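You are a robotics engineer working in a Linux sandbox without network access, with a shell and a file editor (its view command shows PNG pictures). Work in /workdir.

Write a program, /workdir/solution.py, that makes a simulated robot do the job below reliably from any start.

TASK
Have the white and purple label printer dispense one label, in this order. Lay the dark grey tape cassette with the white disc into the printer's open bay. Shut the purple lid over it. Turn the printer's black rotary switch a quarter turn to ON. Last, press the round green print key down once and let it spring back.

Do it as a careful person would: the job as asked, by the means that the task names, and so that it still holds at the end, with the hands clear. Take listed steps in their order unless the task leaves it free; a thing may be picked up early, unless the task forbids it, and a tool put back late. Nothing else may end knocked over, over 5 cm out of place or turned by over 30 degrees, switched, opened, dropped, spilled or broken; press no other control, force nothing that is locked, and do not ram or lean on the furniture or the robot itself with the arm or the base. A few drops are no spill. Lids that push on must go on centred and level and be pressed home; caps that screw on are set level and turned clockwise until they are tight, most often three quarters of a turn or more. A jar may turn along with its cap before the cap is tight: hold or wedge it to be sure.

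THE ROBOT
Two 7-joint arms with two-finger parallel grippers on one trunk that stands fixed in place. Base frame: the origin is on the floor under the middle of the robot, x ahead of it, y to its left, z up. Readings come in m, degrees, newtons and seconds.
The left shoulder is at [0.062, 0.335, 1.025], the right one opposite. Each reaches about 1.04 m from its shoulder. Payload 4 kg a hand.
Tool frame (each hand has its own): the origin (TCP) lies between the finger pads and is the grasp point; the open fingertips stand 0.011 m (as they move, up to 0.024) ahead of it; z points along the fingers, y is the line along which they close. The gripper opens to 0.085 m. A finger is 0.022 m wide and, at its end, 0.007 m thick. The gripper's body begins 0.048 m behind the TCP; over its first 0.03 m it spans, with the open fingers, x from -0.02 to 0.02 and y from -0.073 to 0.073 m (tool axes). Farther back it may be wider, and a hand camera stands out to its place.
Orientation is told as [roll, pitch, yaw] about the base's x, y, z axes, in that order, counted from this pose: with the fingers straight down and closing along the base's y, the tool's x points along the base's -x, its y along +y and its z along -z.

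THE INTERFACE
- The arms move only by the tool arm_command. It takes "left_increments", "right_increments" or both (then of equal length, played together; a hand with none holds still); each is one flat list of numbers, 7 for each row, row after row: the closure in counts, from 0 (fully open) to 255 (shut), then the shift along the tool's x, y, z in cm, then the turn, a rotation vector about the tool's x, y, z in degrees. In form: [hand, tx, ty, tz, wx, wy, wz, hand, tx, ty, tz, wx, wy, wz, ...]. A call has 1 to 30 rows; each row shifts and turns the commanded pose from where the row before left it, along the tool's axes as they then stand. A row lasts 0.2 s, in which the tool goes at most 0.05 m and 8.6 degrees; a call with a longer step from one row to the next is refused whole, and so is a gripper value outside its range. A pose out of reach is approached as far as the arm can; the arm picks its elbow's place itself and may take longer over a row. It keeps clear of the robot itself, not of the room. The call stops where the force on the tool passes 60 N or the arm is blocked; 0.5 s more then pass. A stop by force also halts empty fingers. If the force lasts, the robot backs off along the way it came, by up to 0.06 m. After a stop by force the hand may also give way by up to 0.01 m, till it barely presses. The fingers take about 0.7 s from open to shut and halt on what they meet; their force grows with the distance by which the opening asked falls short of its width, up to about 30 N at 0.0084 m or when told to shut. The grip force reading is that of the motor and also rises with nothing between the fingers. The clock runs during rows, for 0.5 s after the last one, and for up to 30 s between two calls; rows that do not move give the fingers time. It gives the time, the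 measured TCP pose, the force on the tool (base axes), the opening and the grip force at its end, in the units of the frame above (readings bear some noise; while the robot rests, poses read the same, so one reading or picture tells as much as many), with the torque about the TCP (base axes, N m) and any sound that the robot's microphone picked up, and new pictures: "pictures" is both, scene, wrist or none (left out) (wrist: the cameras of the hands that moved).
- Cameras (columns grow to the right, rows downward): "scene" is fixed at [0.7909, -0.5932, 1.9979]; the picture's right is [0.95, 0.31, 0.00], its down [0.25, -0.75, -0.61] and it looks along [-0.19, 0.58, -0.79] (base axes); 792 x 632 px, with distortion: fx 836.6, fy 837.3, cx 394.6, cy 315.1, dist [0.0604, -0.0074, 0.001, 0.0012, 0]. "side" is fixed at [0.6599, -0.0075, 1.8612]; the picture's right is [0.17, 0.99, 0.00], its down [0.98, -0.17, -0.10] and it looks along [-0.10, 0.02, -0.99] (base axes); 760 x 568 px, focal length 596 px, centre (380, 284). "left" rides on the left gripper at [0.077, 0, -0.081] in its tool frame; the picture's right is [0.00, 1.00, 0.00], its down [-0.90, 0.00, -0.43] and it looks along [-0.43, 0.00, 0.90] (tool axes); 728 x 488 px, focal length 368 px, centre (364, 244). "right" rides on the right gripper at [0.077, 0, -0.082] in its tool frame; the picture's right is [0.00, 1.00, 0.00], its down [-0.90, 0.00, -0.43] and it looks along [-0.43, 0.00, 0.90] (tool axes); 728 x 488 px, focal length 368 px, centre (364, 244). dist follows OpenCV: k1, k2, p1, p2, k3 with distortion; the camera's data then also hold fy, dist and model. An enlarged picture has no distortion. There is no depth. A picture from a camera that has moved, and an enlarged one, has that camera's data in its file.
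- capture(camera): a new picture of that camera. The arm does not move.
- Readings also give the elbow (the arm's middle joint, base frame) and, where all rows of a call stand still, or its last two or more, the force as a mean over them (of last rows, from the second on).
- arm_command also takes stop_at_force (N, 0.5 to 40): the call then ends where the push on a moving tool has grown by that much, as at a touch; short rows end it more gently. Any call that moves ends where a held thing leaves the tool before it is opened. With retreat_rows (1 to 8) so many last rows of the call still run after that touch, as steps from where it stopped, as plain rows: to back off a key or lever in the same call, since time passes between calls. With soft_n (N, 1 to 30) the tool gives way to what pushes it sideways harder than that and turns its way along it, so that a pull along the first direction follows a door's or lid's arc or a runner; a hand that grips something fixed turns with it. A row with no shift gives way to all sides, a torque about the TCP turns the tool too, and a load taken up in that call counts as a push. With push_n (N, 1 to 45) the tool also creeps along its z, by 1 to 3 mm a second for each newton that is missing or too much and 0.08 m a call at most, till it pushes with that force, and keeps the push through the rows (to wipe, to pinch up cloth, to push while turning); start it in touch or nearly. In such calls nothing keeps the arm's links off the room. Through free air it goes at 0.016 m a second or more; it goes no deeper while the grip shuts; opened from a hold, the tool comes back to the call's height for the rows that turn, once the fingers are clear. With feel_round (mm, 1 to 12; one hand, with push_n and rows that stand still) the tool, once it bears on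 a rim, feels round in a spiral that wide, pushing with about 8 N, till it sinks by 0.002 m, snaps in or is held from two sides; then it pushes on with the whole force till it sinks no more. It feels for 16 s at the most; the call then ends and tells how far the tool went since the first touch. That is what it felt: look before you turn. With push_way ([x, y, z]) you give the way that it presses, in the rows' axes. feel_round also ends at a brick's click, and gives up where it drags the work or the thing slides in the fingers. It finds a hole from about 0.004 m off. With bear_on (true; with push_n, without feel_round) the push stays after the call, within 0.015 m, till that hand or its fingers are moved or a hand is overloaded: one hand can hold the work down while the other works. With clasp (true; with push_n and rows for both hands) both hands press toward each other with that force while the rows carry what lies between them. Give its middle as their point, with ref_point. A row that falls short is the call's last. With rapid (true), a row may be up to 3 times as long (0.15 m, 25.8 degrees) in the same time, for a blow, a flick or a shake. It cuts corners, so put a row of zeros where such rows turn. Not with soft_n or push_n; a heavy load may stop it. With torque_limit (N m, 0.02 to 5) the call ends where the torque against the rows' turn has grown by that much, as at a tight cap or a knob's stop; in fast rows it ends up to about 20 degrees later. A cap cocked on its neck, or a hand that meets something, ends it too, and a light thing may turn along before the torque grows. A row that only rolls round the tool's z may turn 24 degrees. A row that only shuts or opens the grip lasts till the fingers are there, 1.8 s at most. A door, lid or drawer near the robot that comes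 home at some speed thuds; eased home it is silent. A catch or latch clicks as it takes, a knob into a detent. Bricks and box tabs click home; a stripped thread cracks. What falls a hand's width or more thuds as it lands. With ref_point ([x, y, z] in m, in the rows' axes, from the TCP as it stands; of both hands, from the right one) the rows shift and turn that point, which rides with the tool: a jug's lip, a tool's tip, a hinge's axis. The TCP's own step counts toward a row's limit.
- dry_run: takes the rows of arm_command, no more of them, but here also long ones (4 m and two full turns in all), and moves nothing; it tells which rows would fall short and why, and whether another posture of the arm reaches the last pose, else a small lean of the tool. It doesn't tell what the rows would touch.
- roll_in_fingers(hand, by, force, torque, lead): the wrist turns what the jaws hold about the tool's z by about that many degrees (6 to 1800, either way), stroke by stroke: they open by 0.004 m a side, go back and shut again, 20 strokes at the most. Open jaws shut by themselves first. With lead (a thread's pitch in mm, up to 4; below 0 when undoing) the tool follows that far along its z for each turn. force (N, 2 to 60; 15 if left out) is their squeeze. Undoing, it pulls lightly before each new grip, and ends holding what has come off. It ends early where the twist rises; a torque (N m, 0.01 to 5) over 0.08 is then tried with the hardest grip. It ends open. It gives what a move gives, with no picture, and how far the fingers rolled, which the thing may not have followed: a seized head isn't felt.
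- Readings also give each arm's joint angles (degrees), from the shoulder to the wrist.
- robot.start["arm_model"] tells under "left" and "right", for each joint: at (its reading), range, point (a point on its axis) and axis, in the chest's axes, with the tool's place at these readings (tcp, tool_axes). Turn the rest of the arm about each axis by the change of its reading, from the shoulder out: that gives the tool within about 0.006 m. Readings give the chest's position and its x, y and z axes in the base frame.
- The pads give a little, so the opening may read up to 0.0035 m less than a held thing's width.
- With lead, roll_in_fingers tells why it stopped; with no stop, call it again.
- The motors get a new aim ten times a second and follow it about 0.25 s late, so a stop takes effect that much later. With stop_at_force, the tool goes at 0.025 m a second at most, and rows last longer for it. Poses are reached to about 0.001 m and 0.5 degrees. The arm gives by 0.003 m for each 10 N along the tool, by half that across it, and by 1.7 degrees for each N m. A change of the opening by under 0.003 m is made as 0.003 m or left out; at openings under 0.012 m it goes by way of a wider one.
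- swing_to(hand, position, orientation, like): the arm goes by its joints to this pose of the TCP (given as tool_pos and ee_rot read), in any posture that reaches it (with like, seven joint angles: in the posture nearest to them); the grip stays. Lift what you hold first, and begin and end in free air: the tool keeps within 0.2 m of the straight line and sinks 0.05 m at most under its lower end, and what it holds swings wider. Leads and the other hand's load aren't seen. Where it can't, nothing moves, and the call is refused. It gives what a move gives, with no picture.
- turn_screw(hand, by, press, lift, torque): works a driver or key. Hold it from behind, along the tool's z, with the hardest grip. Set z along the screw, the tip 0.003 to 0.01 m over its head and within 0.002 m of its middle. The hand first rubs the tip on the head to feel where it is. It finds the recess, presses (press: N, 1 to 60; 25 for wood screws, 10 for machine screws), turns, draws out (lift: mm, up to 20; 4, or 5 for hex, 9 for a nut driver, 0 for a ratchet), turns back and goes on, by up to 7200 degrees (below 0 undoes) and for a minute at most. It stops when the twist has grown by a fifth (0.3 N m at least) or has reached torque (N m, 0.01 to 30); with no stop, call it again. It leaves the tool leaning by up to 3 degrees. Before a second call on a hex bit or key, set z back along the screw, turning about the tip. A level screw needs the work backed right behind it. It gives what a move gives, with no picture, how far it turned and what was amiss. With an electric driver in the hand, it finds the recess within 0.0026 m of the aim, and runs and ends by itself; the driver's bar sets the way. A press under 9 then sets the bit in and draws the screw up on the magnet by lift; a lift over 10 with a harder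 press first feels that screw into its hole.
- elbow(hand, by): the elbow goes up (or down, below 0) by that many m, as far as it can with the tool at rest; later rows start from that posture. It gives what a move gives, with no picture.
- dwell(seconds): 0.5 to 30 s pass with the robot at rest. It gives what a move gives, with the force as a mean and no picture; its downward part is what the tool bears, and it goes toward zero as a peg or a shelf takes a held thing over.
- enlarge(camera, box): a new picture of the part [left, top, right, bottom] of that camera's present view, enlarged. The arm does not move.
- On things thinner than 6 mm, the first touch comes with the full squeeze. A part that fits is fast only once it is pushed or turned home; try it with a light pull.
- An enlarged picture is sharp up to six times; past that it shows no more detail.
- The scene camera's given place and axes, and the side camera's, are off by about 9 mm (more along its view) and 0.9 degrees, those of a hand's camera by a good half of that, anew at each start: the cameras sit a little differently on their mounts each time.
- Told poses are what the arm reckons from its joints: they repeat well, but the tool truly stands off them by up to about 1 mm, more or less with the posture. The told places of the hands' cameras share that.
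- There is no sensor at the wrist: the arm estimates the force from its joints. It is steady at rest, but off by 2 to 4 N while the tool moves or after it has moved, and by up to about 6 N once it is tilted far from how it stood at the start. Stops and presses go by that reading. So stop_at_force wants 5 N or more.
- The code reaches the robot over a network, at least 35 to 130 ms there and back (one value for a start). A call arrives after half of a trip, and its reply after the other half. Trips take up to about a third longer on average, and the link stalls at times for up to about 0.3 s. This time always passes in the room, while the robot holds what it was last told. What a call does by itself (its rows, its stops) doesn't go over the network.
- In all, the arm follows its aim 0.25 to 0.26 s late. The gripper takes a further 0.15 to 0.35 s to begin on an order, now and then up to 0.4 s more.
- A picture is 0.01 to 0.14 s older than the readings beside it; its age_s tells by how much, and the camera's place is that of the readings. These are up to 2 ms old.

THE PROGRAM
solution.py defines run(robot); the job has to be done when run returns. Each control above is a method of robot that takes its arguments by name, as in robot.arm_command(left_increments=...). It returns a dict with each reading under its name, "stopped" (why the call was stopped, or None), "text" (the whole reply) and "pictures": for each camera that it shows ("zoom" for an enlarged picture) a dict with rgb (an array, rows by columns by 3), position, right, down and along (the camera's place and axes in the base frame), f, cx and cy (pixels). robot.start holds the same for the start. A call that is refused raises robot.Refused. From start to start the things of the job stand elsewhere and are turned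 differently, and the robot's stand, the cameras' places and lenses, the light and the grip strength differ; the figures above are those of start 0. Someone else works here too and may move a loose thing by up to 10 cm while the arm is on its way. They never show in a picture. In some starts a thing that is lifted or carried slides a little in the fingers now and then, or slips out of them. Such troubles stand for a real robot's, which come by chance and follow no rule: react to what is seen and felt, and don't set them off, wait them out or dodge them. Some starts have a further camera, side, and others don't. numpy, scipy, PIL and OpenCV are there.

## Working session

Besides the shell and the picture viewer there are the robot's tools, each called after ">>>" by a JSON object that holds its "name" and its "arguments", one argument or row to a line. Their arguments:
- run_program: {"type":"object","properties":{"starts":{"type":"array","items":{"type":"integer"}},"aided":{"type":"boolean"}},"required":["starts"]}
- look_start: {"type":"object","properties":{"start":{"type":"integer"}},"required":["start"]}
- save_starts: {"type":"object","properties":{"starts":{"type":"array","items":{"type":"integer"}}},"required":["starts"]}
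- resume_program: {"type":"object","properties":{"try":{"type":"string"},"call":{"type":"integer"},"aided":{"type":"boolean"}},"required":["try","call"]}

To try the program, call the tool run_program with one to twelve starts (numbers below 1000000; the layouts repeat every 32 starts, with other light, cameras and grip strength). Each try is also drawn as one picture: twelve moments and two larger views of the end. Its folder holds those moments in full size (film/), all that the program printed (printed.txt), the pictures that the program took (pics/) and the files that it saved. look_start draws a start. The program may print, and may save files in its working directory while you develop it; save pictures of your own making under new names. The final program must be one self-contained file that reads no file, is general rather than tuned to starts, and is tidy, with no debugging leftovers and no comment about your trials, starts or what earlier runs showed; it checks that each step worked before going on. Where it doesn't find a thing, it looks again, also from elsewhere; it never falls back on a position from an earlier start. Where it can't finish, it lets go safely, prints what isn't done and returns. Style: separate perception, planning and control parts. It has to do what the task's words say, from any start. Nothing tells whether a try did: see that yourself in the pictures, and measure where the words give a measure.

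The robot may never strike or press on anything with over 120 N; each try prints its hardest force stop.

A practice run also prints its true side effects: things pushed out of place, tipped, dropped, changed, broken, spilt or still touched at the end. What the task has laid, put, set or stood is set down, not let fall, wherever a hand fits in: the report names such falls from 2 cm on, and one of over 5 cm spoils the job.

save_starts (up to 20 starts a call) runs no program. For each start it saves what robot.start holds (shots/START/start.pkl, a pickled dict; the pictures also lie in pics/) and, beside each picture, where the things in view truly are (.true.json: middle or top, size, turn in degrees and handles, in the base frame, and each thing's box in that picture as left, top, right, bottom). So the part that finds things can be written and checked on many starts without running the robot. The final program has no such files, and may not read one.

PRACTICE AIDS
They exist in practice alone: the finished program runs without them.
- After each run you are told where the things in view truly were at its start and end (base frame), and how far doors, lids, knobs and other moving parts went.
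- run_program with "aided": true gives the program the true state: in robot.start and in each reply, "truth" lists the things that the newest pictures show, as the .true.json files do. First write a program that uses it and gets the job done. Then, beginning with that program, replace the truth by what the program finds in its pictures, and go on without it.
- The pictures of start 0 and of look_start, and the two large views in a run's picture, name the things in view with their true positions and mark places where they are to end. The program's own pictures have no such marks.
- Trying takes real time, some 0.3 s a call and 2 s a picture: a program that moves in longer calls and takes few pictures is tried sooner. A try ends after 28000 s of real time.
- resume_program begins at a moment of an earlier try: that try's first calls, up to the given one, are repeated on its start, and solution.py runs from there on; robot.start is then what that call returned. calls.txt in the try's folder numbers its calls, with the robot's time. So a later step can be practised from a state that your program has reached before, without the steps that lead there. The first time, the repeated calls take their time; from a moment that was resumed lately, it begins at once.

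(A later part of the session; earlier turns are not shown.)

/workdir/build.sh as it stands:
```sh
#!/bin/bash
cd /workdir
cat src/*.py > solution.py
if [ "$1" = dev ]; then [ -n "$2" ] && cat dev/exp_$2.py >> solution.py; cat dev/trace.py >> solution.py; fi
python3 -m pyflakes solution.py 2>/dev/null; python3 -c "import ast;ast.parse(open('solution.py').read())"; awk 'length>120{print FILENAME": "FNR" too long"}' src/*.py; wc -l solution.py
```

```bash
cd /workdir && sed -n 420,720p solution.py
```

```text
def find_printer(view, outline):
    """Seeks the printer in the whole picture, starting from its green key."""
    candidates = [best_placement(view, view.purpleness, PRINTER_PATTERN, KEY_TOP, pixel,
                                 2 * KEY_RADIUS * view.focal[0] / size * np.geomspace(0.75, 1.5, 25), LEVEL_TURNS)
                  for pixel, size in round_spots(view, view.greenness, (0.5, 0.8), 0.7)]
    for score, pose in sorted(candidates, key=lambda candidate: -candidate[0])[:3]:
        fit = score > 0.35 and track_printer([view], pose, outline, height_spread=0.05)
        if fit:
            return fit.pose
    return None


def track_cassette(view, guess):
    """Fits the cassette's disc and label near a guess."""
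    scale = view.focal[0] / view.camera.distance_to(guess)
    reaches = np.maximum(scale * np.array([0.005, 0.002, 0.001, 0.0]), 2.5)
    fit = fit_outline([view], CASSETTE_OUTLINE, guess, [0.01, 0.01, 0.01, 0.15, 0.15, 0.1], reaches)
    return fit.pose if fit.share > 0.85 and fit.count >= 38 else None


def find_cassette(view, printer):
    """Seeks the cassette, level or aslant, between the table and the printer's top, starting from its disc."""
    candidates = []
    for pixel, size in round_spots(view, view.grey, np.geomspace(0.04, 0.8, 8), 0.88):
        depths = 2 * DISC_RADIUS * view.focal[0] / size * np.geomspace(0.9, 1.35, 8)
        heights = printer.local(view.camera.p + np.outer(depths, view.ray(pixel)))[:, 2]
        depths = depths[(heights > TABLE_LEVEL - 0.05 * depths) & (heights < 0.06)]
        if not len(depths):
            continue
        white = view.grey[tuple(np.clip(pixel[::-1].astype(int), 0, np.array(view.grey.shape) - 1))]
        whiteness = np.clip(view.grey / (0.35 * white + 1e-3) - 0.6, 0, 1)
        for slope in SLOPES:
            score, pose = best_placement(view, whiteness, CASSETTE_PATTERN, DISC_CENTRE, pixel, depths,
                                         slope @ LEVEL_TURNS)
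            candidates.append((score - 0.002 * pose.slope, pose))
            if score < 0.45 and pose.slope == 0:
                break
    for score, pose in sorted(candidates, key=lambda candidate: -candidate[0])[:6]:
        pose = score > 0.6 and track_cassette(view, pose)
        if pose:
            return pose
    return None


def lid_covers_bay(view, printer):
    return np.mean(view.sample(view.purpleness, view.project(printer.at(SHUT_LID))) > 0.5) > 0.7


def switch_bearing(view, printer):
    """Where the white mark on the switch points, in the printer's frame, or None."""
    bearings = np.arange(-60.0, 61.0)
    ring = view.sample(view.grey, view.project(printer.at(SWITCH_PIVOT + circle((0, 0, SWITCH_TOP), 0.007, 60))))
    whiteness = np.clip(view.grey / np.nanmax(ring, initial=0.02), 0, 1)
    scores = pattern_scores(view, whiteness, SWITCH_PATTERN, printer.at([SWITCH_PIVOT]),
                            printer.R @ turn("z", bearings[:, None]))[0]
    return bearings[np.argmax(scores)] if scores.max() > 0.45 else None


def lamp_lit(view, printer):
    lamp, deck = (np.mean(view.sample(view.grey, view.project(printer.at(points))))
                  for points in (circle(LAMP, 0.002, 4), circle(LAMP, 0.011, 8)))
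    return lamp > 0.6 * deck


def label_out(view, printer):
    """Whether something pale lies on the purple tray."""
    purpleness, grey = (view.sample(image, view.project(printer.at(TRAY))) for image in (view.purpleness, view.grey))
    bare = np.median(grey[purpleness > 0.5]) if np.any(purpleness > 0.5) else np.inf
    return np.mean((purpleness < 0.3) & (grey > 2 * bare)) > 0.1


def levelled(pose):
    """The pose set level, if it is nearly so."""
    return Pose(pose.p, turn("z", pose.yaw)) if pose.slope < 6 else pose


def gripped(cassette, hand):
    """The cassette's pose in the hand that holds it by two sides, with its x pointing ahead."""
    up = hand.R.T @ cassette.R[:, 2]
    return Pose(hand.local(cassette.p), lean(0, np.degrees(np.arctan2(up[0], -up[2]))).T)


def in_bay(cassette, printer):
    x, y, z = printer.local(cassette.p)
    return max(abs(x), abs(y)) < 0.006 and z < 0.005 and cassette.slope < 15


# ------------------------------------------------------------------ planning

WORK_REACH = 0.705
FULL_REACH = 0.718
LEAST_REACH = 0.27
ROOM = 0.004
GRIP_DEPTH = 0.0075
SWITCH_OPENING = 0.045

# Places of the cassette's middle, in the printer's frame. It is carried just above what lies below it.
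SKIM = 0.012
FORECOURT = np.array([PRINTER_FRONT - 0.06, 0.0, TABLE_LEVEL + CASSETTE_HEIGHT / 2])
OVER_FORECOURT = FORECOURT + 1.5 * SKIM * UP
BEFORE_DECK = FORECOURT + (DECK_LEVEL - TABLE_LEVEL + SKIM) * UP
OVER_DECK = np.array([-0.083, 0.0, BEFORE_DECK[2]])
BEFORE_BAY = OVER_DECK - DECK_LEVEL * UP
OVER_BAY = np.array([0.0, 0.0, BEFORE_BAY[2]])


class Failure(Exception):
    """A step can't be done."""


def points_over(parts):
    """Points all over convex parts that are given by their corners."""
    return np.vstack([np.linspace(a, b, 8) for part in parts for a, b in combinations(part, 2)])


CASSETTE_POINTS = points_over([CASSETTE_BODY])


@lru_cache
def hand_points(opening):
    return points_over(finger_parts(opening) + HAND_BODY)


def clearance(points, printer, boxes):
    """How near the points come to the table, or to these boxes in the printer's frame."""
    local = printer.local(points)
    gaps = np.maximum(boxes[:, 0, None] - local, local - boxes[:, 1, None]).clip(min=0)
    return min(np.sqrt(np.sum(gaps ** 2, axis=-1).min()), local[:, 2].min() - TABLE_LEVEL)


def between(start, end, share):
    rotation = Rotation.from_matrix(start.R.T @ end.R).as_rotvec()
    return start.nudged(share * np.concatenate([start.local(end.p), rotation]))


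def has_room(start, end, opening, printer):
    """Whether the hand keeps off the table and the open printer all the way from start to end."""
    return all(clearance(between(start, end, share).at(hand_points(opening)), printer, OPEN_PRINTER_BOXES) > ROOM
               for share in (0, 0.3, 0.6, 1))


def reaching(point, axes, opening=0.0):
    """The pose with these axes that has the fingertips' low corner on the point."""
    return Pose(point - axes @ low_corner(opening), axes)


def hover(pose):
    return pose.nudged([0, 0, -0.02, 0, 0, 0]).raised(0.04)


@dataclass
class Grasp:
    pose: Pose
    opening: float
    fits_bay: bool


class Planner:
    """Chooses poses that the arm reaches and that keep the hand off the printer.

    The hand leans no more than it must: the stretched arm then keeps its elbow in.
    """

    def __init__(self, shoulder):
        self.shoulder = shoulder

    def stretch(self, pose):
        return np.linalg.norm(pose.at((0, 0, -WRIST_BEHIND)) - self.shoulder)

    def reaches(self, pose, reach=WORK_REACH):
        wrist = pose.at((0, 0, -WRIST_BEHIND))
        return LEAST_REACH < self.stretch(pose) < reach and -0.55 < wrist[1] / self.shoulder[1] < 1

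    def azimuth(self, point):
        """A way to lean toward the point that suits the arm."""
        ahead = point - self.shoulder
        return 0.7 * np.degrees(np.arctan2(ahead[1], ahead[0]))

    def least_tilt(self, poses_at, tilts, reach=WORK_REACH):
        return next((tilt for tilt in tilts if all(self.reaches(pose, reach) for pose in poses_at(tilt))), None)

    def viewpoint(self, target, azimuth, tilt, roll=0.0, distance=0.14):
        """A pose that points the fingers at the target, as near to the one asked as the arm gets."""
        for change in sorted(range(-20, 80), key=abs):
            axes = lean(azimuth - 0.2 * max(change - 30, 0), tilt + 0.5 * change, roll)
            pose = Pose(target - (distance + 0.002 * max(change, 0)) * axes[:, 2], axes)
            if self.reaches(pose):
                return pose
        return None

    def route(self, start, goal, points, printer, boxes):
        """A way from start to goal, arched as high as it takes to keep the points clear."""
        def gap(pose):
            return clearance(pose.at(points), printer, boxes)

        def arched(share, height):
            pose = between(start, goal, share).raised(height * min(1, 6 * share, 6 * (1 - share)))
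            beyond = max(self.stretch(pose) - FULL_REACH, 0)
            return pose.shifted(beyond * unit(self.shoulder - pose.at((0, 0, -WRIST_BEHIND))))

        room = 0.8 * min(0.02, max(gap(start), ROOM), gap(goal))
        count = min(int(start.distance_to(goal) / 0.01 + start.angle_to(goal) / 4) + 1, 12)
        for height in np.arange(0, 0.19, 0.03):
            way = [arched(share, height) for share in np.arange(1, count + 1) / count]
            if all(gap(pose) >= room for pose in way):
                break
        return way

    def grasp(self, cassette, printer):
        """A grip on two sides of the cassette: one that can lay it into the bay, if there is such a one."""
        def gripping(frame, tilt, slide=0.0):
            point = np.array([slide, 0, CASSETTE_HEIGHT / 2 - GRIP_DEPTH])
            return frame @ reaching(point, lean(0, tilt), CASSETTE_WIDTH)

        options = []
        for side, tilt in product(range(0, 360, 90), range(10, 66, 3)):
            frame = cassette @ Pose(R=turn("z", side))
            if not self.reaches(gripping(frame, tilt)):
                continue
            fits_bay = tilt >= 25 and self.reaches(gripping(printer.raised(0.015), tilt, 0.005))
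            awkwardness = 0.3 * abs(wrap(frame.yaw + 5)) + tilt + 100 * (not fits_bay)
            options += [(awkwardness + 1000 * abs(slide) + 1000 * (FULL_OPENING - opening),
                         Grasp(gripping(frame, tilt, slide), opening, fits_bay))
                        for slide, opening in product((0, -0.007, 0.007), (FULL_OPENING, 0.0745))]
        for _, grasp in sorted(options, key=lambda option: option[0]):
            if has_room(grasp.pose, hover(grasp.pose), grasp.opening, printer):
                return grasp
        return None

    def freeing_shifts(self, cassette, printer):
        """Shifts that drop the cassette off the rim into the bay or make room for a grip, the shortest first."""
        def room(shift):
            return clearance(cassette.at(CASSETTE_POINTS) + shift + 0.01 * UP, printer, OPEN_PRINTER_BOXES)

        if np.abs(printer.local(cassette.p)[:2]).max() < 0.025:
            yield (printer.p - cassette.p + 0.012 * cassette.R[:, 2]) * (1, 1, 0)
            return
        for length, way in product(np.arange(0.02, 0.13, 0.02), (180, 150, -150, 120, -120, 90, -90)):
            shift = length * heading(way)
            if (all(room(share * shift) >= min(room(0), ROOM) for share in (0.25, 0.5, 0.75, 1))
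                    and all(self.grasp(cassette.shifted(share * shift), printer) for share in (0.8, 1))):
                yield shift

    def drag(self, cassette, printer):
        """From where to where the shut fingertips draw the cassette by its top."""
        spots = cassette.at(np.vstack([(0, 0, 0), circle(0, 0.018, 8)]) + CASSETTE_HEIGHT / 2 * UP)
        touches = (reaching(spot, lean(azimuth, tilt))
                   for tilt, spot, azimuth in product(range(30, 68, 4), spots, (-15, 0, -30, 15, -45)))
        touches = list(islice((touch for touch in touches
                               if self.reaches(touch) and has_room(touch, touch.raised(0.03), 0.0, printer)), 12))
        for shift in self.freeing_shifts(cassette, printer):
            for touch in touches:
                end = touch.shifted(shift)
                if self.reaches(end, FULL_REACH) and has_room(touch, end, 0.0, printer):
                    return touch, end
        raise Failure("there is no room for the fingers round the cassette")

    def lid_sweep(self, printer):
        """The shut fingers' way over the open lid's edge and down with it."""
        def touching(axes, angle, radius=LID_LENGTH):
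            if angle > np.degrees(np.arccos(np.hypot(*axes[:2, 2]))):
                return printer @ Pose(lid_point(angle, radius) - axes @ (-PAD_HALF_WIDTH, 0, 0.012), axes)
            return printer @ reaching(lid_point(angle + 1.5, radius - 0.012), axes)

        def sweep(tilt):
            axes = lean(max(2.5 * (46 - tilt), -18), tilt)
            return ([touching(axes, 80, 0.125), touching(axes, LID_OPEN, 0.105), touching(axes, LID_OPEN + 2, 0.091)]
                    + [touching(axes, angle) for angle in (*range(105, 29, -5), *range(28, 7, -2))])

        tilt = self.least_tilt(sweep, range(46, 64), 0.712)
        if tilt is None:
            raise Failure("the lid is out of reach")
        return sweep(tilt)

    def switch_stroke(self, printer, bearing):
        """Poses that take the switch's bar, as nearly in line as the arm allows, and turn it toward ON."""
        def gripping(azimuth, tilt):
            point = SWITCH_PIVOT + 0.0004 * (tilt - 45) * heading(azimuth) + (SWITCH_SKIRT + 0.002) * UP
            return printer @ reaching(point, lean(azimuth, tilt), 0.012)

        for first in np.arange(min(bearing, 20), bearing - 50, -2):
            last = first - 35 if first > 0 else SWITCH_ON - 2
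            tilt = self.least_tilt(lambda tilt: [gripping(first, tilt), gripping(last, tilt)], range(35, 59))
            if tilt is not None:
                return [gripping(azimuth, tilt) for azimuth in np.linspace(first, last, 10)]
        raise Failure("the switch is out of reach")

    def pressing(self, point):
        """The pose in which the shut fingertips touch the point."""
        azimuth = self.azimuth(point)
        tilt = self.least_tilt(lambda tilt: [reaching(point + 0.02 * UP, lean(azimuth, tilt))], range(30, 60))
        if tilt is None:
            raise Failure("the printer is out of reach")
        return reaching(point, lean(azimuth, tilt))


# ------------------------------------------------------------------- control

HARDEST_PRESS = 52.0
```

```bash
cd /workdir && sed -n 720,1195p solution.py
```

```text
class Setback(Exception):
    """A step went wrong in a way that another try may mend."""


class Arm:
    """Moves one hand and keeps its latest readings."""

    def __init__(self, robot, side):
        self.robot, self.side = robot, side
        self.reading = robot.start
        self.aim = self.pose
        self.closure = 0
        self.clicks = 0
        joints = robot.start["arm_model"][side]["point"]
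        chest = Pose(robot.start["chest position"], np.transpose(robot.start["chest axes"]))
        self.shoulder = chest.at((*joints[0][:2], joints[1][2]))

    def read(self, name):
        return self.reading[f"{self.side}_{name}"]

    @property
    def pose(self):
        return Pose(self.read("tool_pos"), turn("xyz", self.read("ee_rot")) @ np.diag([-1.0, 1.0, -1.0]))

    @property
    def opening(self):
        return self.read("gripper_width")

    @property
    def push(self):
        return self.read("contact_force")[2]

    @property
    def tip(self):
        return self.pose.at(low_corner(self.opening))

    def follow(self, poses, step=0.04, swing=7.0, **options):
        """Leads the hand through these poses; tells whether it went on unstopped."""
        rows = []
        for pose in poses:
            count = int(max(self.aim.distance_to(pose) / step, self.aim.angle_to(pose) / swing)) + 1
            for remaining in range(count, 0, -1):
                ahead = between(self.aim, pose, 1 / remaining)
                rotation = Rotation.from_matrix(self.aim.R.T @ ahead.R).as_rotvec(degrees=True)
                rows.append([self.closure, *100 * self.aim.local(ahead.p), *rotation])
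                self.aim = ahead
        for first in range(0, len(rows), 30):
            options[f"{self.side}_increments"] = np.round(rows[first:first + 30], 4).ravel().tolist()
            self.reading = self.robot.arm_command(**options)
            self.clicks += "click" in self.reading["text"]
            if self.reading["stopped"]:
                self.aim = self.pose
                return False
        return True

    def travel(self, poses, **options):
        """Goes through free air, and makes up for what the hand is off at the end."""
        if not self.follow(poses, **options):
            raise Setback(f"the hand was stopped on its way ({self.reading['stopped']})")
        if self.pose.angle_to(self.aim) > 1.2:
            self.aim = self.pose
        if self.pose.distance_to(poses[-1]) > 0.0015 or self.pose.angle_to(poses[-1]) > 1.2:
            self.aim = Pose(self.pose.p, self.aim.R)
            self.follow(poses[-1:], **options)

    def lift(self, height):
        self.follow([self.aim.raised(height)], step=0.015)

    def open_to(self, opening):
        if closure_for(opening) != self.closure:
            self.closure = closure_for(opening)
            self.follow([self.aim])

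    def picture(self):
        self.follow([self.aim], pictures="wrist")
        return self.reading["pictures"][self.side]

    def press(self, is_home, deepest):
        """Presses straight down in steps till is_home(), then two steps more, and backs off the same way.

        Under load the arm gives both up and outward, so the aim is drawn in to match.
        """
        start, spot = self.aim, self.pose
        levers = spot.p - np.array([self.shoulder, self.read("elbow"), spot.at((0, 0, -WRIST_BEHIND))])
        give = np.cross(np.cross(levers, UP), levers).sum(axis=0)
        asked = sunk = steps_home = 0
        while steps_home < 2 and self.push < HARDEST_PRESS and sunk < deepest:
            steps_home += is_home()
            asked += 0.0015 + 0.06 * max(asked - sunk, 0)
            if not self.follow([start.shifted(-sunk * UP - (asked - sunk) * give / give[2])]):
                break
            sunk = spot.p[2] - self.pose.p[2]
        home = steps_home > 0 or is_home()
        self.follow([start], step=0.01)
        return home


class Eyes:
    """Takes pictures, and keeps how the hand's camera truly sits and where the printer stands."""

    def __init__(self, robot, arm):
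        self.robot, self.arm = robot, arm
        self.mount = Pose()
        self.printer = None
        self.outline = OPEN_PRINTER_OUTLINE

    def view(self):
        view = View(self.arm.picture(), self.mount)
        for part in finger_parts(self.arm.opening):
            view.hide(self.arm.pose.at(part), 8)
        return view

    def room_views(self):
        """New views from the room's cameras, then those from before the arms moved."""
        first = self.robot.start["pictures"]
        cameras = [camera for camera in ("side", "scene") if camera in first]
        for camera in cameras:
            yield View(self.robot.capture(camera=camera)["pictures"][camera])
        for camera in cameras:
            yield View(first[camera])

    def calibrate(self, views):
        """Fits the camera's seat and the printer's place together to views from several sides."""
        fit = track_printer(views, self.printer, self.outline, 0.02, [0.004, 0.004, 0.007, 0.008, 0.008, 0.008])
        if fit is None or fit.share < 0.75:
            return False
        self.printer, self.mount = fit.pose, fit.mount
        return True

    def follow_printer(self, view):
        """Updates the printer's place on the table; tells whether this view shows it."""
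        fit = track_printer([view], self.printer, self.outline)
        found = fit is None and find_printer(view, self.outline)
        if found:
            fit = track_printer([view], found.raised(self.printer.p[2] - found.p[2]), self.outline)
        if fit:
            self.printer = fit.pose
        return fit is not None

    def check_printer(self, view):
        if not printer_stands_at(view, self.printer, self.outline):
            self.follow_printer(view)
            raise Setback("the printer isn't where it was")

    def cassette(self, view, guess=None):
        return (guess and track_cassette(view, guess)) or find_cassette(view, self.printer)


class Job:
    """The steps of the job, done with the left hand. Each looks first, and checks its result."""

    def __init__(self, robot):
        self.arm, self.idle_arm = Arm(robot, "left"), Arm(robot, "right")
        self.eyes = Eyes(robot, self.arm)
        self.planner = Planner(self.arm.shoulder)
        self.boxes = OPEN_PRINTER_BOXES
        self.last_seen = None
        self.held = None

    @property
    def printer(self):
        return self.eyes.printer

    def attempt(self, step, tries):
        for _ in range(tries):
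            try:
                return step()
            except Setback as setback:
                print(f"Setback: {setback}.")
                self.let_go()
        raise Failure(f"{tries} tries went wrong")

    def go(self, pose):
        points = hand_points(round(self.arm.opening, 2))
        if self.held:
            points = np.vstack([points, self.held.at(CASSETTE_POINTS)])
        self.arm.travel(self.planner.route(self.arm.aim, pose, points, self.printer, self.boxes))

    def approach(self, pose):
        """Goes to a pose just short of touching the printer, and makes sure that it is still there."""
        self.go(pose)
        self.eyes.check_printer(self.eyes.view())

    def look_at(self, target, tilt=25.0, distance=0.16):
        """A view of the target from the open hand; None where the arm can't get one."""
        pose = self.planner.viewpoint(target, self.planner.azimuth(target), tilt, distance=distance)
        if pose is None:
            return None
        self.arm.open_to(FULL_OPENING)
        self.go(pose)
        return self.eyes.view()

    def get_ready(self):
        """Swings the idle arm out of the way and turns the working hand's camera to the top."""
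        idle, shoulder = self.idle_arm, Pose(self.idle_arm.shoulder)
        x, y, _ = shoulder.local(idle.pose.p)
        inward = max(np.degrees(np.arctan2(y, x)), 0)
        idle.follow([shoulder @ Pose(R=turn("z", -angle)) @ shoulder.inverse() @ idle.pose
                     for angle in np.linspace(0, inward, 6)])
        self.arm.follow([self.arm.pose @ Pose(R=turn("z", -roll)) for roll in (90, 180)], swing=23)

    def outlooks(self):
        """Views of the whole table: from the room's cameras, then from the raised hand."""
        yield from self.eyes.room_views()
        self.arm.open_to(FULL_OPENING)
        for azimuth, tilt in ((-20, 55), (-45, 55), (0, 55), (-20, 35)):
            ahead = self.arm.shoulder + (0.55, -0.25, 0.17)
            self.arm.travel([Pose(ahead, lean(azimuth, tilt))])
            yield self.eyes.view()

    def seek_printer(self):
        return next(filter(None, (find_printer(view, self.eyes.outline) for view in self.outlooks())), None)

    def survey(self):
        """Finds the printer, and calibrates the hand's camera on it."""
        self.eyes.printer = self.seek_printer()
        view = self.printer and self.look_at(self.printer.at(PRINTER_MIDDLE), distance=0.2)
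        closer = view and find_printer(view, self.eyes.outline)
        if not closer:
            raise Setback("the printer wasn't found within reach")
        self.eyes.printer = closer
        views = []
        for angles in ((-10, 45, 40), (10, 62, 0), (-10, 45, -40), (0, 40, 0), (-15, 25, 0)):
            pose = self.planner.viewpoint(self.printer.at(PRINTER_MIDDLE), *angles)
            if pose:
                self.go(pose)
                views.append(self.eyes.view())
        if len(views) < 3 or not self.eyes.calibrate(views):
            raise Setback("the views of the printer don't agree")

    def inspect_printer(self):
        """A close view of the whole printer, which also updates its place."""
        for tilt in (35, 45, 25):
            view = self.look_at(self.printer.at(PRINTER_MIDDLE), tilt, 0.14)
            if view and self.eyes.follow_printer(view):
                return view
            found = self.seek_printer()
            if found:
                self.eyes.printer = found.raised(self.printer.p[2] - found.p[2])
        raise Failure("the printer is lost from sight")

    def cassette_hints(self):
        """Rough places of the cassette, the cheapest to get first."""
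        yield self.last_seen
        for view in self.eyes.room_views():
            yield self.eyes.cassette(view)
        for x, y in ((-0.08, -0.03), (-0.25, 0), (-0.22, -0.2), (-0.03, -0.2), (-0.22, 0.15), (-0.03, 0.15)):
            view = self.look_at(self.printer.at((x, y, TABLE_LEVEL)), distance=0.28)
            yield view and self.eyes.cassette(view)

    def seek_cassette(self):
        for hint in filter(None, self.cassette_hints()):
            lowest = self.printer.p[2] + TABLE_LEVEL + CASSETTE_HEIGHT / 2
            for tilt in (25, 40):
                view = self.look_at(np.append(hint.p[:2], max(hint.p[2], lowest)), tilt)
                cassette = view and self.eyes.cassette(view, hint)
                if cassette:
                    self.last_seen = cassette
                    return levelled(cassette)
        raise Setback("the cassette wasn't found")

    def load_cassette(self):
        self.inspect_printer()
        for _ in range(5):
            cassette = self.seek_cassette()
            if in_bay(cassette, self.printer):
                return self.seat()
            grasp = self.planner.grasp(cassette, self.printer)
            if grasp is None:
                self.drag(cassette)
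                continue
            self.pick(cassette, grasp)
            if grasp.fits_bay:
                self.lay_into_bay()
            else:
                self.set_down()
        raise Setback("the cassette hasn't come to lie in the bay")

    def confirm(self, cassette, tolerance):
        """Looks again at the cassette from where the hand is, and gives its place if it is still there."""
        seen = self.eyes.cassette(self.eyes.view(), cassette)
        self.last_seen = seen or self.last_seen
        if seen is None or seen.distance_to(cassette) > tolerance or abs(wrap(seen.yaw - cassette.yaw)) > 5:
            raise Setback("the cassette isn't where it was")
        return levelled(seen)

    def drag(self, cassette):
        """Draws the cassette out of a tight spot, with the fingertips resting on its top."""
        touch, end = self.planner.drag(cassette, self.printer)
        self.arm.open_to(0)
        self.go(touch.raised(0.03))
        self.arm.travel([touch.raised(0.004)], step=0.005, stop_at_force=8)
        self.arm.follow([touch.raised(-0.007)], step=0.003)
        if self.arm.pose.p[2] < touch.p[2] - 0.004:
            raise Setback("the fingers missed the cassette's top")
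        self.arm.follow([end.raised(-0.007)], step=0.005, stop_at_force=15)
        self.arm.lift(0.04)
        self.last_seen = cassette.shifted(end.p - touch.p)

    def pick(self, cassette, grasp):
        self.arm.open_to(grasp.opening)
        self.go(hover(grasp.pose))
        seen = self.confirm(cassette, 0.006)
        self.arm.travel([seen @ cassette.inverse() @ grasp.pose], step=0.005, stop_at_force=8)
        self.confirm(seen, 0.004)
        self.arm.open_to(0)
        if not CASSETTE_WIDTH - 0.005 < self.arm.opening < CASSETTE_WIDTH + 0.002:
            raise Setback("the fingers missed the cassette's sides")
        self.held = gripped(seen, self.arm.pose)
        lowest = self.printer.local(seen.at(CASSETTE_BODY))[:, 2].min()
        self.arm.lift(1.5 * SKIM if lowest < DECK_LEVEL - 0.01 else max(SKIM - lowest, SKIM))
        self.check_hold()

    def check_hold(self):
        """Measures how the cassette sits in the fingers; gives the view, with the cassette masked."""
        view = self.eyes.view()
        if self.arm.opening < CASSETTE_WIDTH - 0.008:
            raise Setback("the cassette has slipped out of the fingers")
        seen = self.eyes.cassette(view, self.last_seen.shifted(self.arm.pose.at(self.held.p) - self.last_seen.p))
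        if seen:
            self.last_seen, self.held = seen, gripped(seen, self.arm.pose)
        view.hide((self.arm.pose @ self.held).at(CASSETTE_BODY))
        return view

    def holding_at(self, point):
        """The hand's pose that has the held cassette level and square to the printer at this point of its frame."""
        return self.printer @ Pose(point) @ self.held.inverse()

    def carry(self, point):
        pose = self.holding_at(point)
        if not self.planner.reaches(pose, FULL_REACH):
            raise Setback("the cassette has turned too far in the fingers")
        before = self.arm.pose
        try:
            self.go(pose)
        finally:
            self.last_seen = self.arm.pose @ before.inverse() @ self.last_seen

    def hold_at(self, point):
        """Carries the cassette to the point till a view shows it there, and gives that view."""
        for _ in range(4):
            self.carry(point)
            view = self.check_hold()
            pose = self.holding_at(point)
            if pose.distance_to(self.arm.pose) < 0.0015 and pose.angle_to(self.arm.pose) < 3:
                break
        return view

    def lay_into_bay(self):
        if self.printer.local(self.last_seen.p)[2] < BEFORE_DECK[2] + SKIM:
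            self.carry(OVER_FORECOURT)
            self.eyes.check_printer(self.hold_at(BEFORE_DECK))
            self.carry(OVER_DECK)
            self.carry(BEFORE_BAY)
        self.hold_at(OVER_BAY)
        self.arm.follow([self.arm.aim.raised(-self.tip_height() - 0.002)], step=0.003, stop_at_force=7)
        self.check_hold()
        if not in_bay(self.last_seen, self.printer):
            raise Setback("the cassette has caught on the bay's rim")
        self.release()

    def set_down(self):
        """Sets the held cassette down in front of the printer."""
        self.check_hold()
        self.go(self.holding_at(OVER_FORECOURT))
        self.arm.follow([self.holding_at(FORECOURT - 0.003 * UP)], step=0.003, stop_at_force=7)
        self.last_seen = self.arm.pose @ self.held
        self.release()

    def release(self):
        self.held = None
        self.arm.open_to(min(self.arm.opening + 0.01, FULL_OPENING))
        self.arm.follow([hover(self.arm.aim)], step=0.015)

    def let_go(self):
        """Leaves the hand empty and off the things."""
        if self.held and self.arm.opening > CASSETTE_WIDTH - 0.008:
            self.arm.lift(0.015)
            with suppress(Setback):
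                return self.set_down()
        self.release()

    def press_on(self, point, is_home, deepest):
        """Presses with the shut fingertips on a point of the printer's frame."""
        pose = self.planner.pressing(self.printer.at(point))
        self.arm.open_to(0)
        self.approach(pose.raised(0.02))
        self.arm.travel([pose.raised(0.003)], step=0.005, stop_at_force=8)
        home = self.arm.press(is_home, 0.003 + deepest)
        self.arm.lift(0.03)
        return home

    def tip_height(self):
        return self.printer.local(self.arm.tip)[2]

    def seat(self):
        """Presses the cassette down onto the bay's floor."""
        seated = BAY_FLOOR + CASSETTE_HEIGHT
        top = self.printer.local(self.last_seen.p)[2] + CASSETTE_HEIGHT / 2 + 0.003
        self.press_on((0, 0, top), lambda: self.tip_height() < seated + 0.0025 and self.arm.push > 10,
                      top - seated + 0.005)
        cassette = self.eyes.cassette(self.inspect_printer(), self.last_seen)
        if cassette is None or self.printer.local(cassette.at(CASSETTE_BODY))[:, 2].max() > 0.001:
            raise Setback("the cassette isn't flat on the bay's floor")

    def shut_lid(self):
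        self.inspect_printer()
        sweep = self.planner.lid_sweep(self.printer)
        clicks = self.arm.clicks
        self.approach(sweep[0])
        self.arm.open_to(0)
        self.arm.travel(sweep[1:2])
        self.arm.follow(sweep[2:], step=0.008)
        latched = self.arm.press(lambda: self.arm.clicks > clicks, 0.016) or self.arm.push > HARDEST_PRESS
        self.arm.lift(0.03)
        self.eyes.outline = PRINTER_OUTLINE
        if not (lid_covers_bay(self.inspect_printer(), self.printer) and latched):
            raise Setback("the lid hasn't latched")
        self.boxes = PRINTER_BOXES

    def turn_switch(self):
        for _ in range(4):
            view = self.inspect_printer()
            bearing = switch_bearing(view, self.printer)
            if bearing is None:
                raise Setback("the switch's mark can't be made out")
            if bearing < SWITCH_ON + 8 and lamp_lit(view, self.printer):
                return
            stroke = self.planner.switch_stroke(self.printer, bearing)
            self.arm.open_to(SWITCH_OPENING)
            self.approach(stroke[0].raised(0.03))
            self.arm.travel(stroke[:1], step=0.005, stop_at_force=8)
            self.arm.open_to(0)
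            if self.arm.opening < 0.005:
                raise Setback("the fingers missed the switch")
            self.arm.follow(stroke[1:])
            self.arm.open_to(SWITCH_OPENING)
            self.arm.lift(0.03)
        raise Setback("the switch hasn't come to ON")

    def print_label(self):
        self.inspect_printer()
        clicks = self.arm.clicks
        pressed = self.press_on(KEY_TOP, lambda: self.arm.clicks > clicks, KEY_TRAVEL + 0.003)
        for _ in range(3):
            if label_out(self.inspect_printer(), self.printer):
                return
        if pressed:
            raise Failure("the key was pressed, but no label is to be seen")
        raise Setback("the key didn't go down")

    def withdraw(self):
        if self.printer:
            self.look_at(self.printer.at(PRINTER_MIDDLE), 35, 0.25)


def run(robot):
    job = Job(robot)
    steps = [("find the printer", job.survey, 3),
             ("lay the cassette into the bay", job.load_cassette, 8),
             ("shut the lid", job.shut_lid, 4),
             ("turn the switch to ON", job.turn_switch, 4),
             ("press the print key", job.print_label, 3)]
    try:
        job.get_ready()
        while steps:
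            job.attempt(*steps[0][1:])
            steps.pop(0)
        print("The label is out.")
    except (Failure, robot.Refused) as failure:
        print(f"Stopped, as {failure}. Not done: {', '.join(name for name, _, _ in steps)}.")
        with suppress(robot.Refused):
            job.let_go()
    with suppress(Setback, robot.Refused):
        job.withdraw()
```

```bash
cd /workdir && ./build.sh dev && cat dev/trace.py && cat dev/sum.py
```

```text
1245 solution.py


# ---- development tracing
import sys as _sys, pickle as _pk, time as _time
_plain_run = run
class _Proxy:
    def __init__(s, r):
        s.r = r; s.start = r.start; s.Refused = r.Refused; s.f = open('trace.txt', 'w'); s.n = 0; s.views = []; s.job = None
    def log(s, *a): print(*a, file=s.f, flush=True)
    def where(s):
        f = _sys._getframe(2); out = []
        while f:
            if f.f_code.co_name not in ('run', 'attempt', 'follow', '<module>', '<genexpr>') and f.f_code.co_filename == _plain_run.__code__.co_filename: out.append(f.f_code.co_name)
            f = f.f_back
        return '/'.join(out[::-1][:4])
    def truth(s, d):
        if d.get('truth') and d.get('pictures'):
            s.log('      T', '; '.join(f"{t['name'].split()[-1]} " + (str(t['now']) if 'now' in t else f"{t.get('centre', t.get('top'))} {t.get('tilt','')} {t.get('yaw')}") for t in d['truth'] if t['name'].split()[-1] in ('cassette', 'lid', 'switch', 'key', 'bay') and 'ceil' not in t['name']))
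    def arm_command(s, **k):
        d = s.r.arm_command(**k); s.n += 1
        h = 'left' if 'left_increments' in k else 'right'
        R = turn('xyz', d[h + '_ee_rot']) @ np.diag([-1., 1, -1]); z = R[:, 2]
        s.log(s.n, f"t{d['clock']}", s.where(), f"r{len(k[h + '_increments']) // 7}", d[h + '_tool_pos'], f"az{np.degrees(np.arctan2(z[1], z[0])):.1f} t{np.degrees(np.arccos(-z[2])):.1f}", 'F', d[h + '_contact_force'], 'w', d[h + '_gripper_width'], 'q', [round(x) for x in d[h + '_joint angles']], 'el', np.round(d[h + '_elbow'], 2).tolist(), d['stopped'] or '', *[l for l in d['text'].split('\n') if not l.startswith(('left', 'right', 'chest', 'clock', 'stopped', 'truth')) and 'pics/' not in l and l.strip()])
        if 'turn_switch' in s.where() and 'look' not in s.where(): s.log('      torque', d[h + '_torque'])
        s.truth(d)
        return d
    def capture(s, **k):
        d = s.r.capture(**k); s.n += 1; s.log(s.n, 'capture', k); s.truth(d); return d
def _p(p): return None if p is None else f"{np.round(p.p, 4).tolist()} yaw {p.yaw:.1f} slope {p.slope:.1f}"
def _spy(P, owner, name, show):
    get = (lambda: owner[name]) if isinstance(owner, dict) else (lambda: getattr(owner, name))
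    old = get()
    def new(*a, **k):
        r = old(*a, **k); P.log('      >', name, show(r, a)); return r
    owner.__setitem__(name, new) if isinstance(owner, dict) else setattr(owner, name, new)
def run(robot):
    P = _Proxy(robot); G = globals()
    _spy(P, G, 'track_printer', lambda r, a: r and f"{_p(r.pose)} share {r.share:.2f} n {r.count}")
    _spy(P, Eyes, 'cassette', lambda r, a: _p(r))
    for n in ('printer_stands_at', 'switch_bearing', 'lamp_lit', 'label_out', 'lid_covers_bay'): _spy(P, G, n, lambda r, a: r)
    old = Eyes.view
    def view(self):
        v = old(self); a = self.arm
        P.views.append(dict(n=P.n, where=P.where(), p=a.pose.p, R=a.pose.R, w=a.opening, pic=dict(a.reading['pictures'][a.side]), truth=a.reading.get('truth'), mount=(self.mount.p, self.mount.R), printer=self.printer and (self.printer.p, self.printer.R)))
        return v
    Eyes.view = view
    t0 = _time.process_time()
    try: _plain_run(P)
    finally:
        _pk.dump(P.views, open('views.pkl', 'wb')); P.log('cpu', _time.process_time() - t0)
import sys,re,glob,numpy as np,ast
for d in sorted(sum((glob.glob(f'/workdir/runs/{a}*') for a in sys.argv[1:]),[]),key=lambda x:(x.split('/')[-1][:3],int(x.split('start')[1]))):
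    L=open(d+'/trace.txt').read().split('\n');el=[];q=[];F={};ev=[];sh=[];slow=[];t0=0;py=None;none=0
    for l in L:
        m=re.match(r'(\d+) t([\d.]+) (\S*) r(\d+) (\[.*?\]) az(\S+) t(\S+) F (\[.*?\]) w (\S+) q (\[.*?\]) el (\[.*?\])(.*)',l)
        if m:
            w=m[3];t=float(m[2]);e=eval(m[11]);f=np.array(eval(m[8]))
            if e[1]>-0.15: el.append(e);q.append(eval(m[10]))
            k=w.split('/')[0][:4]+('P' if 'press' in w.split('/') else '');F[k]=max(F.get(k,0),np.linalg.norm(f))
            if t-t0>0.2*int(m[4])*1.5+2.5 and int(m[4])>8: slow.append((int(m[1]),w.split('/')[1:2],round(t-t0,1)))
            t0=t
            if m[12].strip(): ev.append(f"{m[1]}:{w.split('/')[0][:4]}:{m[12].strip().replace('heard: ','')[:70]}")
        m=re.search(r'track_printer \[(.*?)\] yaw (\S+) .* share (\S+) n (\d+)',l)
        if m: sh.append((float(m[3]),int(m[4])));py=eval(m[1])[1]
        if 'track_printer None' in l: none+=1
    el=np.array(el);q=np.array(q);far=el[el[:,0]>0.27]
    print(d.split('/')[-1],f"wallgap {py+.42-far[:,1].max():.2f} q5 {q[:,4].min()}..{q[:,4].max()} q6 {q[:,5].min()}..{q[:,5].max()} q7 {q[:,6].min()}..{q[:,6].max()} share {min(s for s,n in sh)} n {min(n for s,n in sh)} none {none}",{k:int(v) for k,v in F.items() if v>6},ev,slow or '',L[-2][:9])
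```

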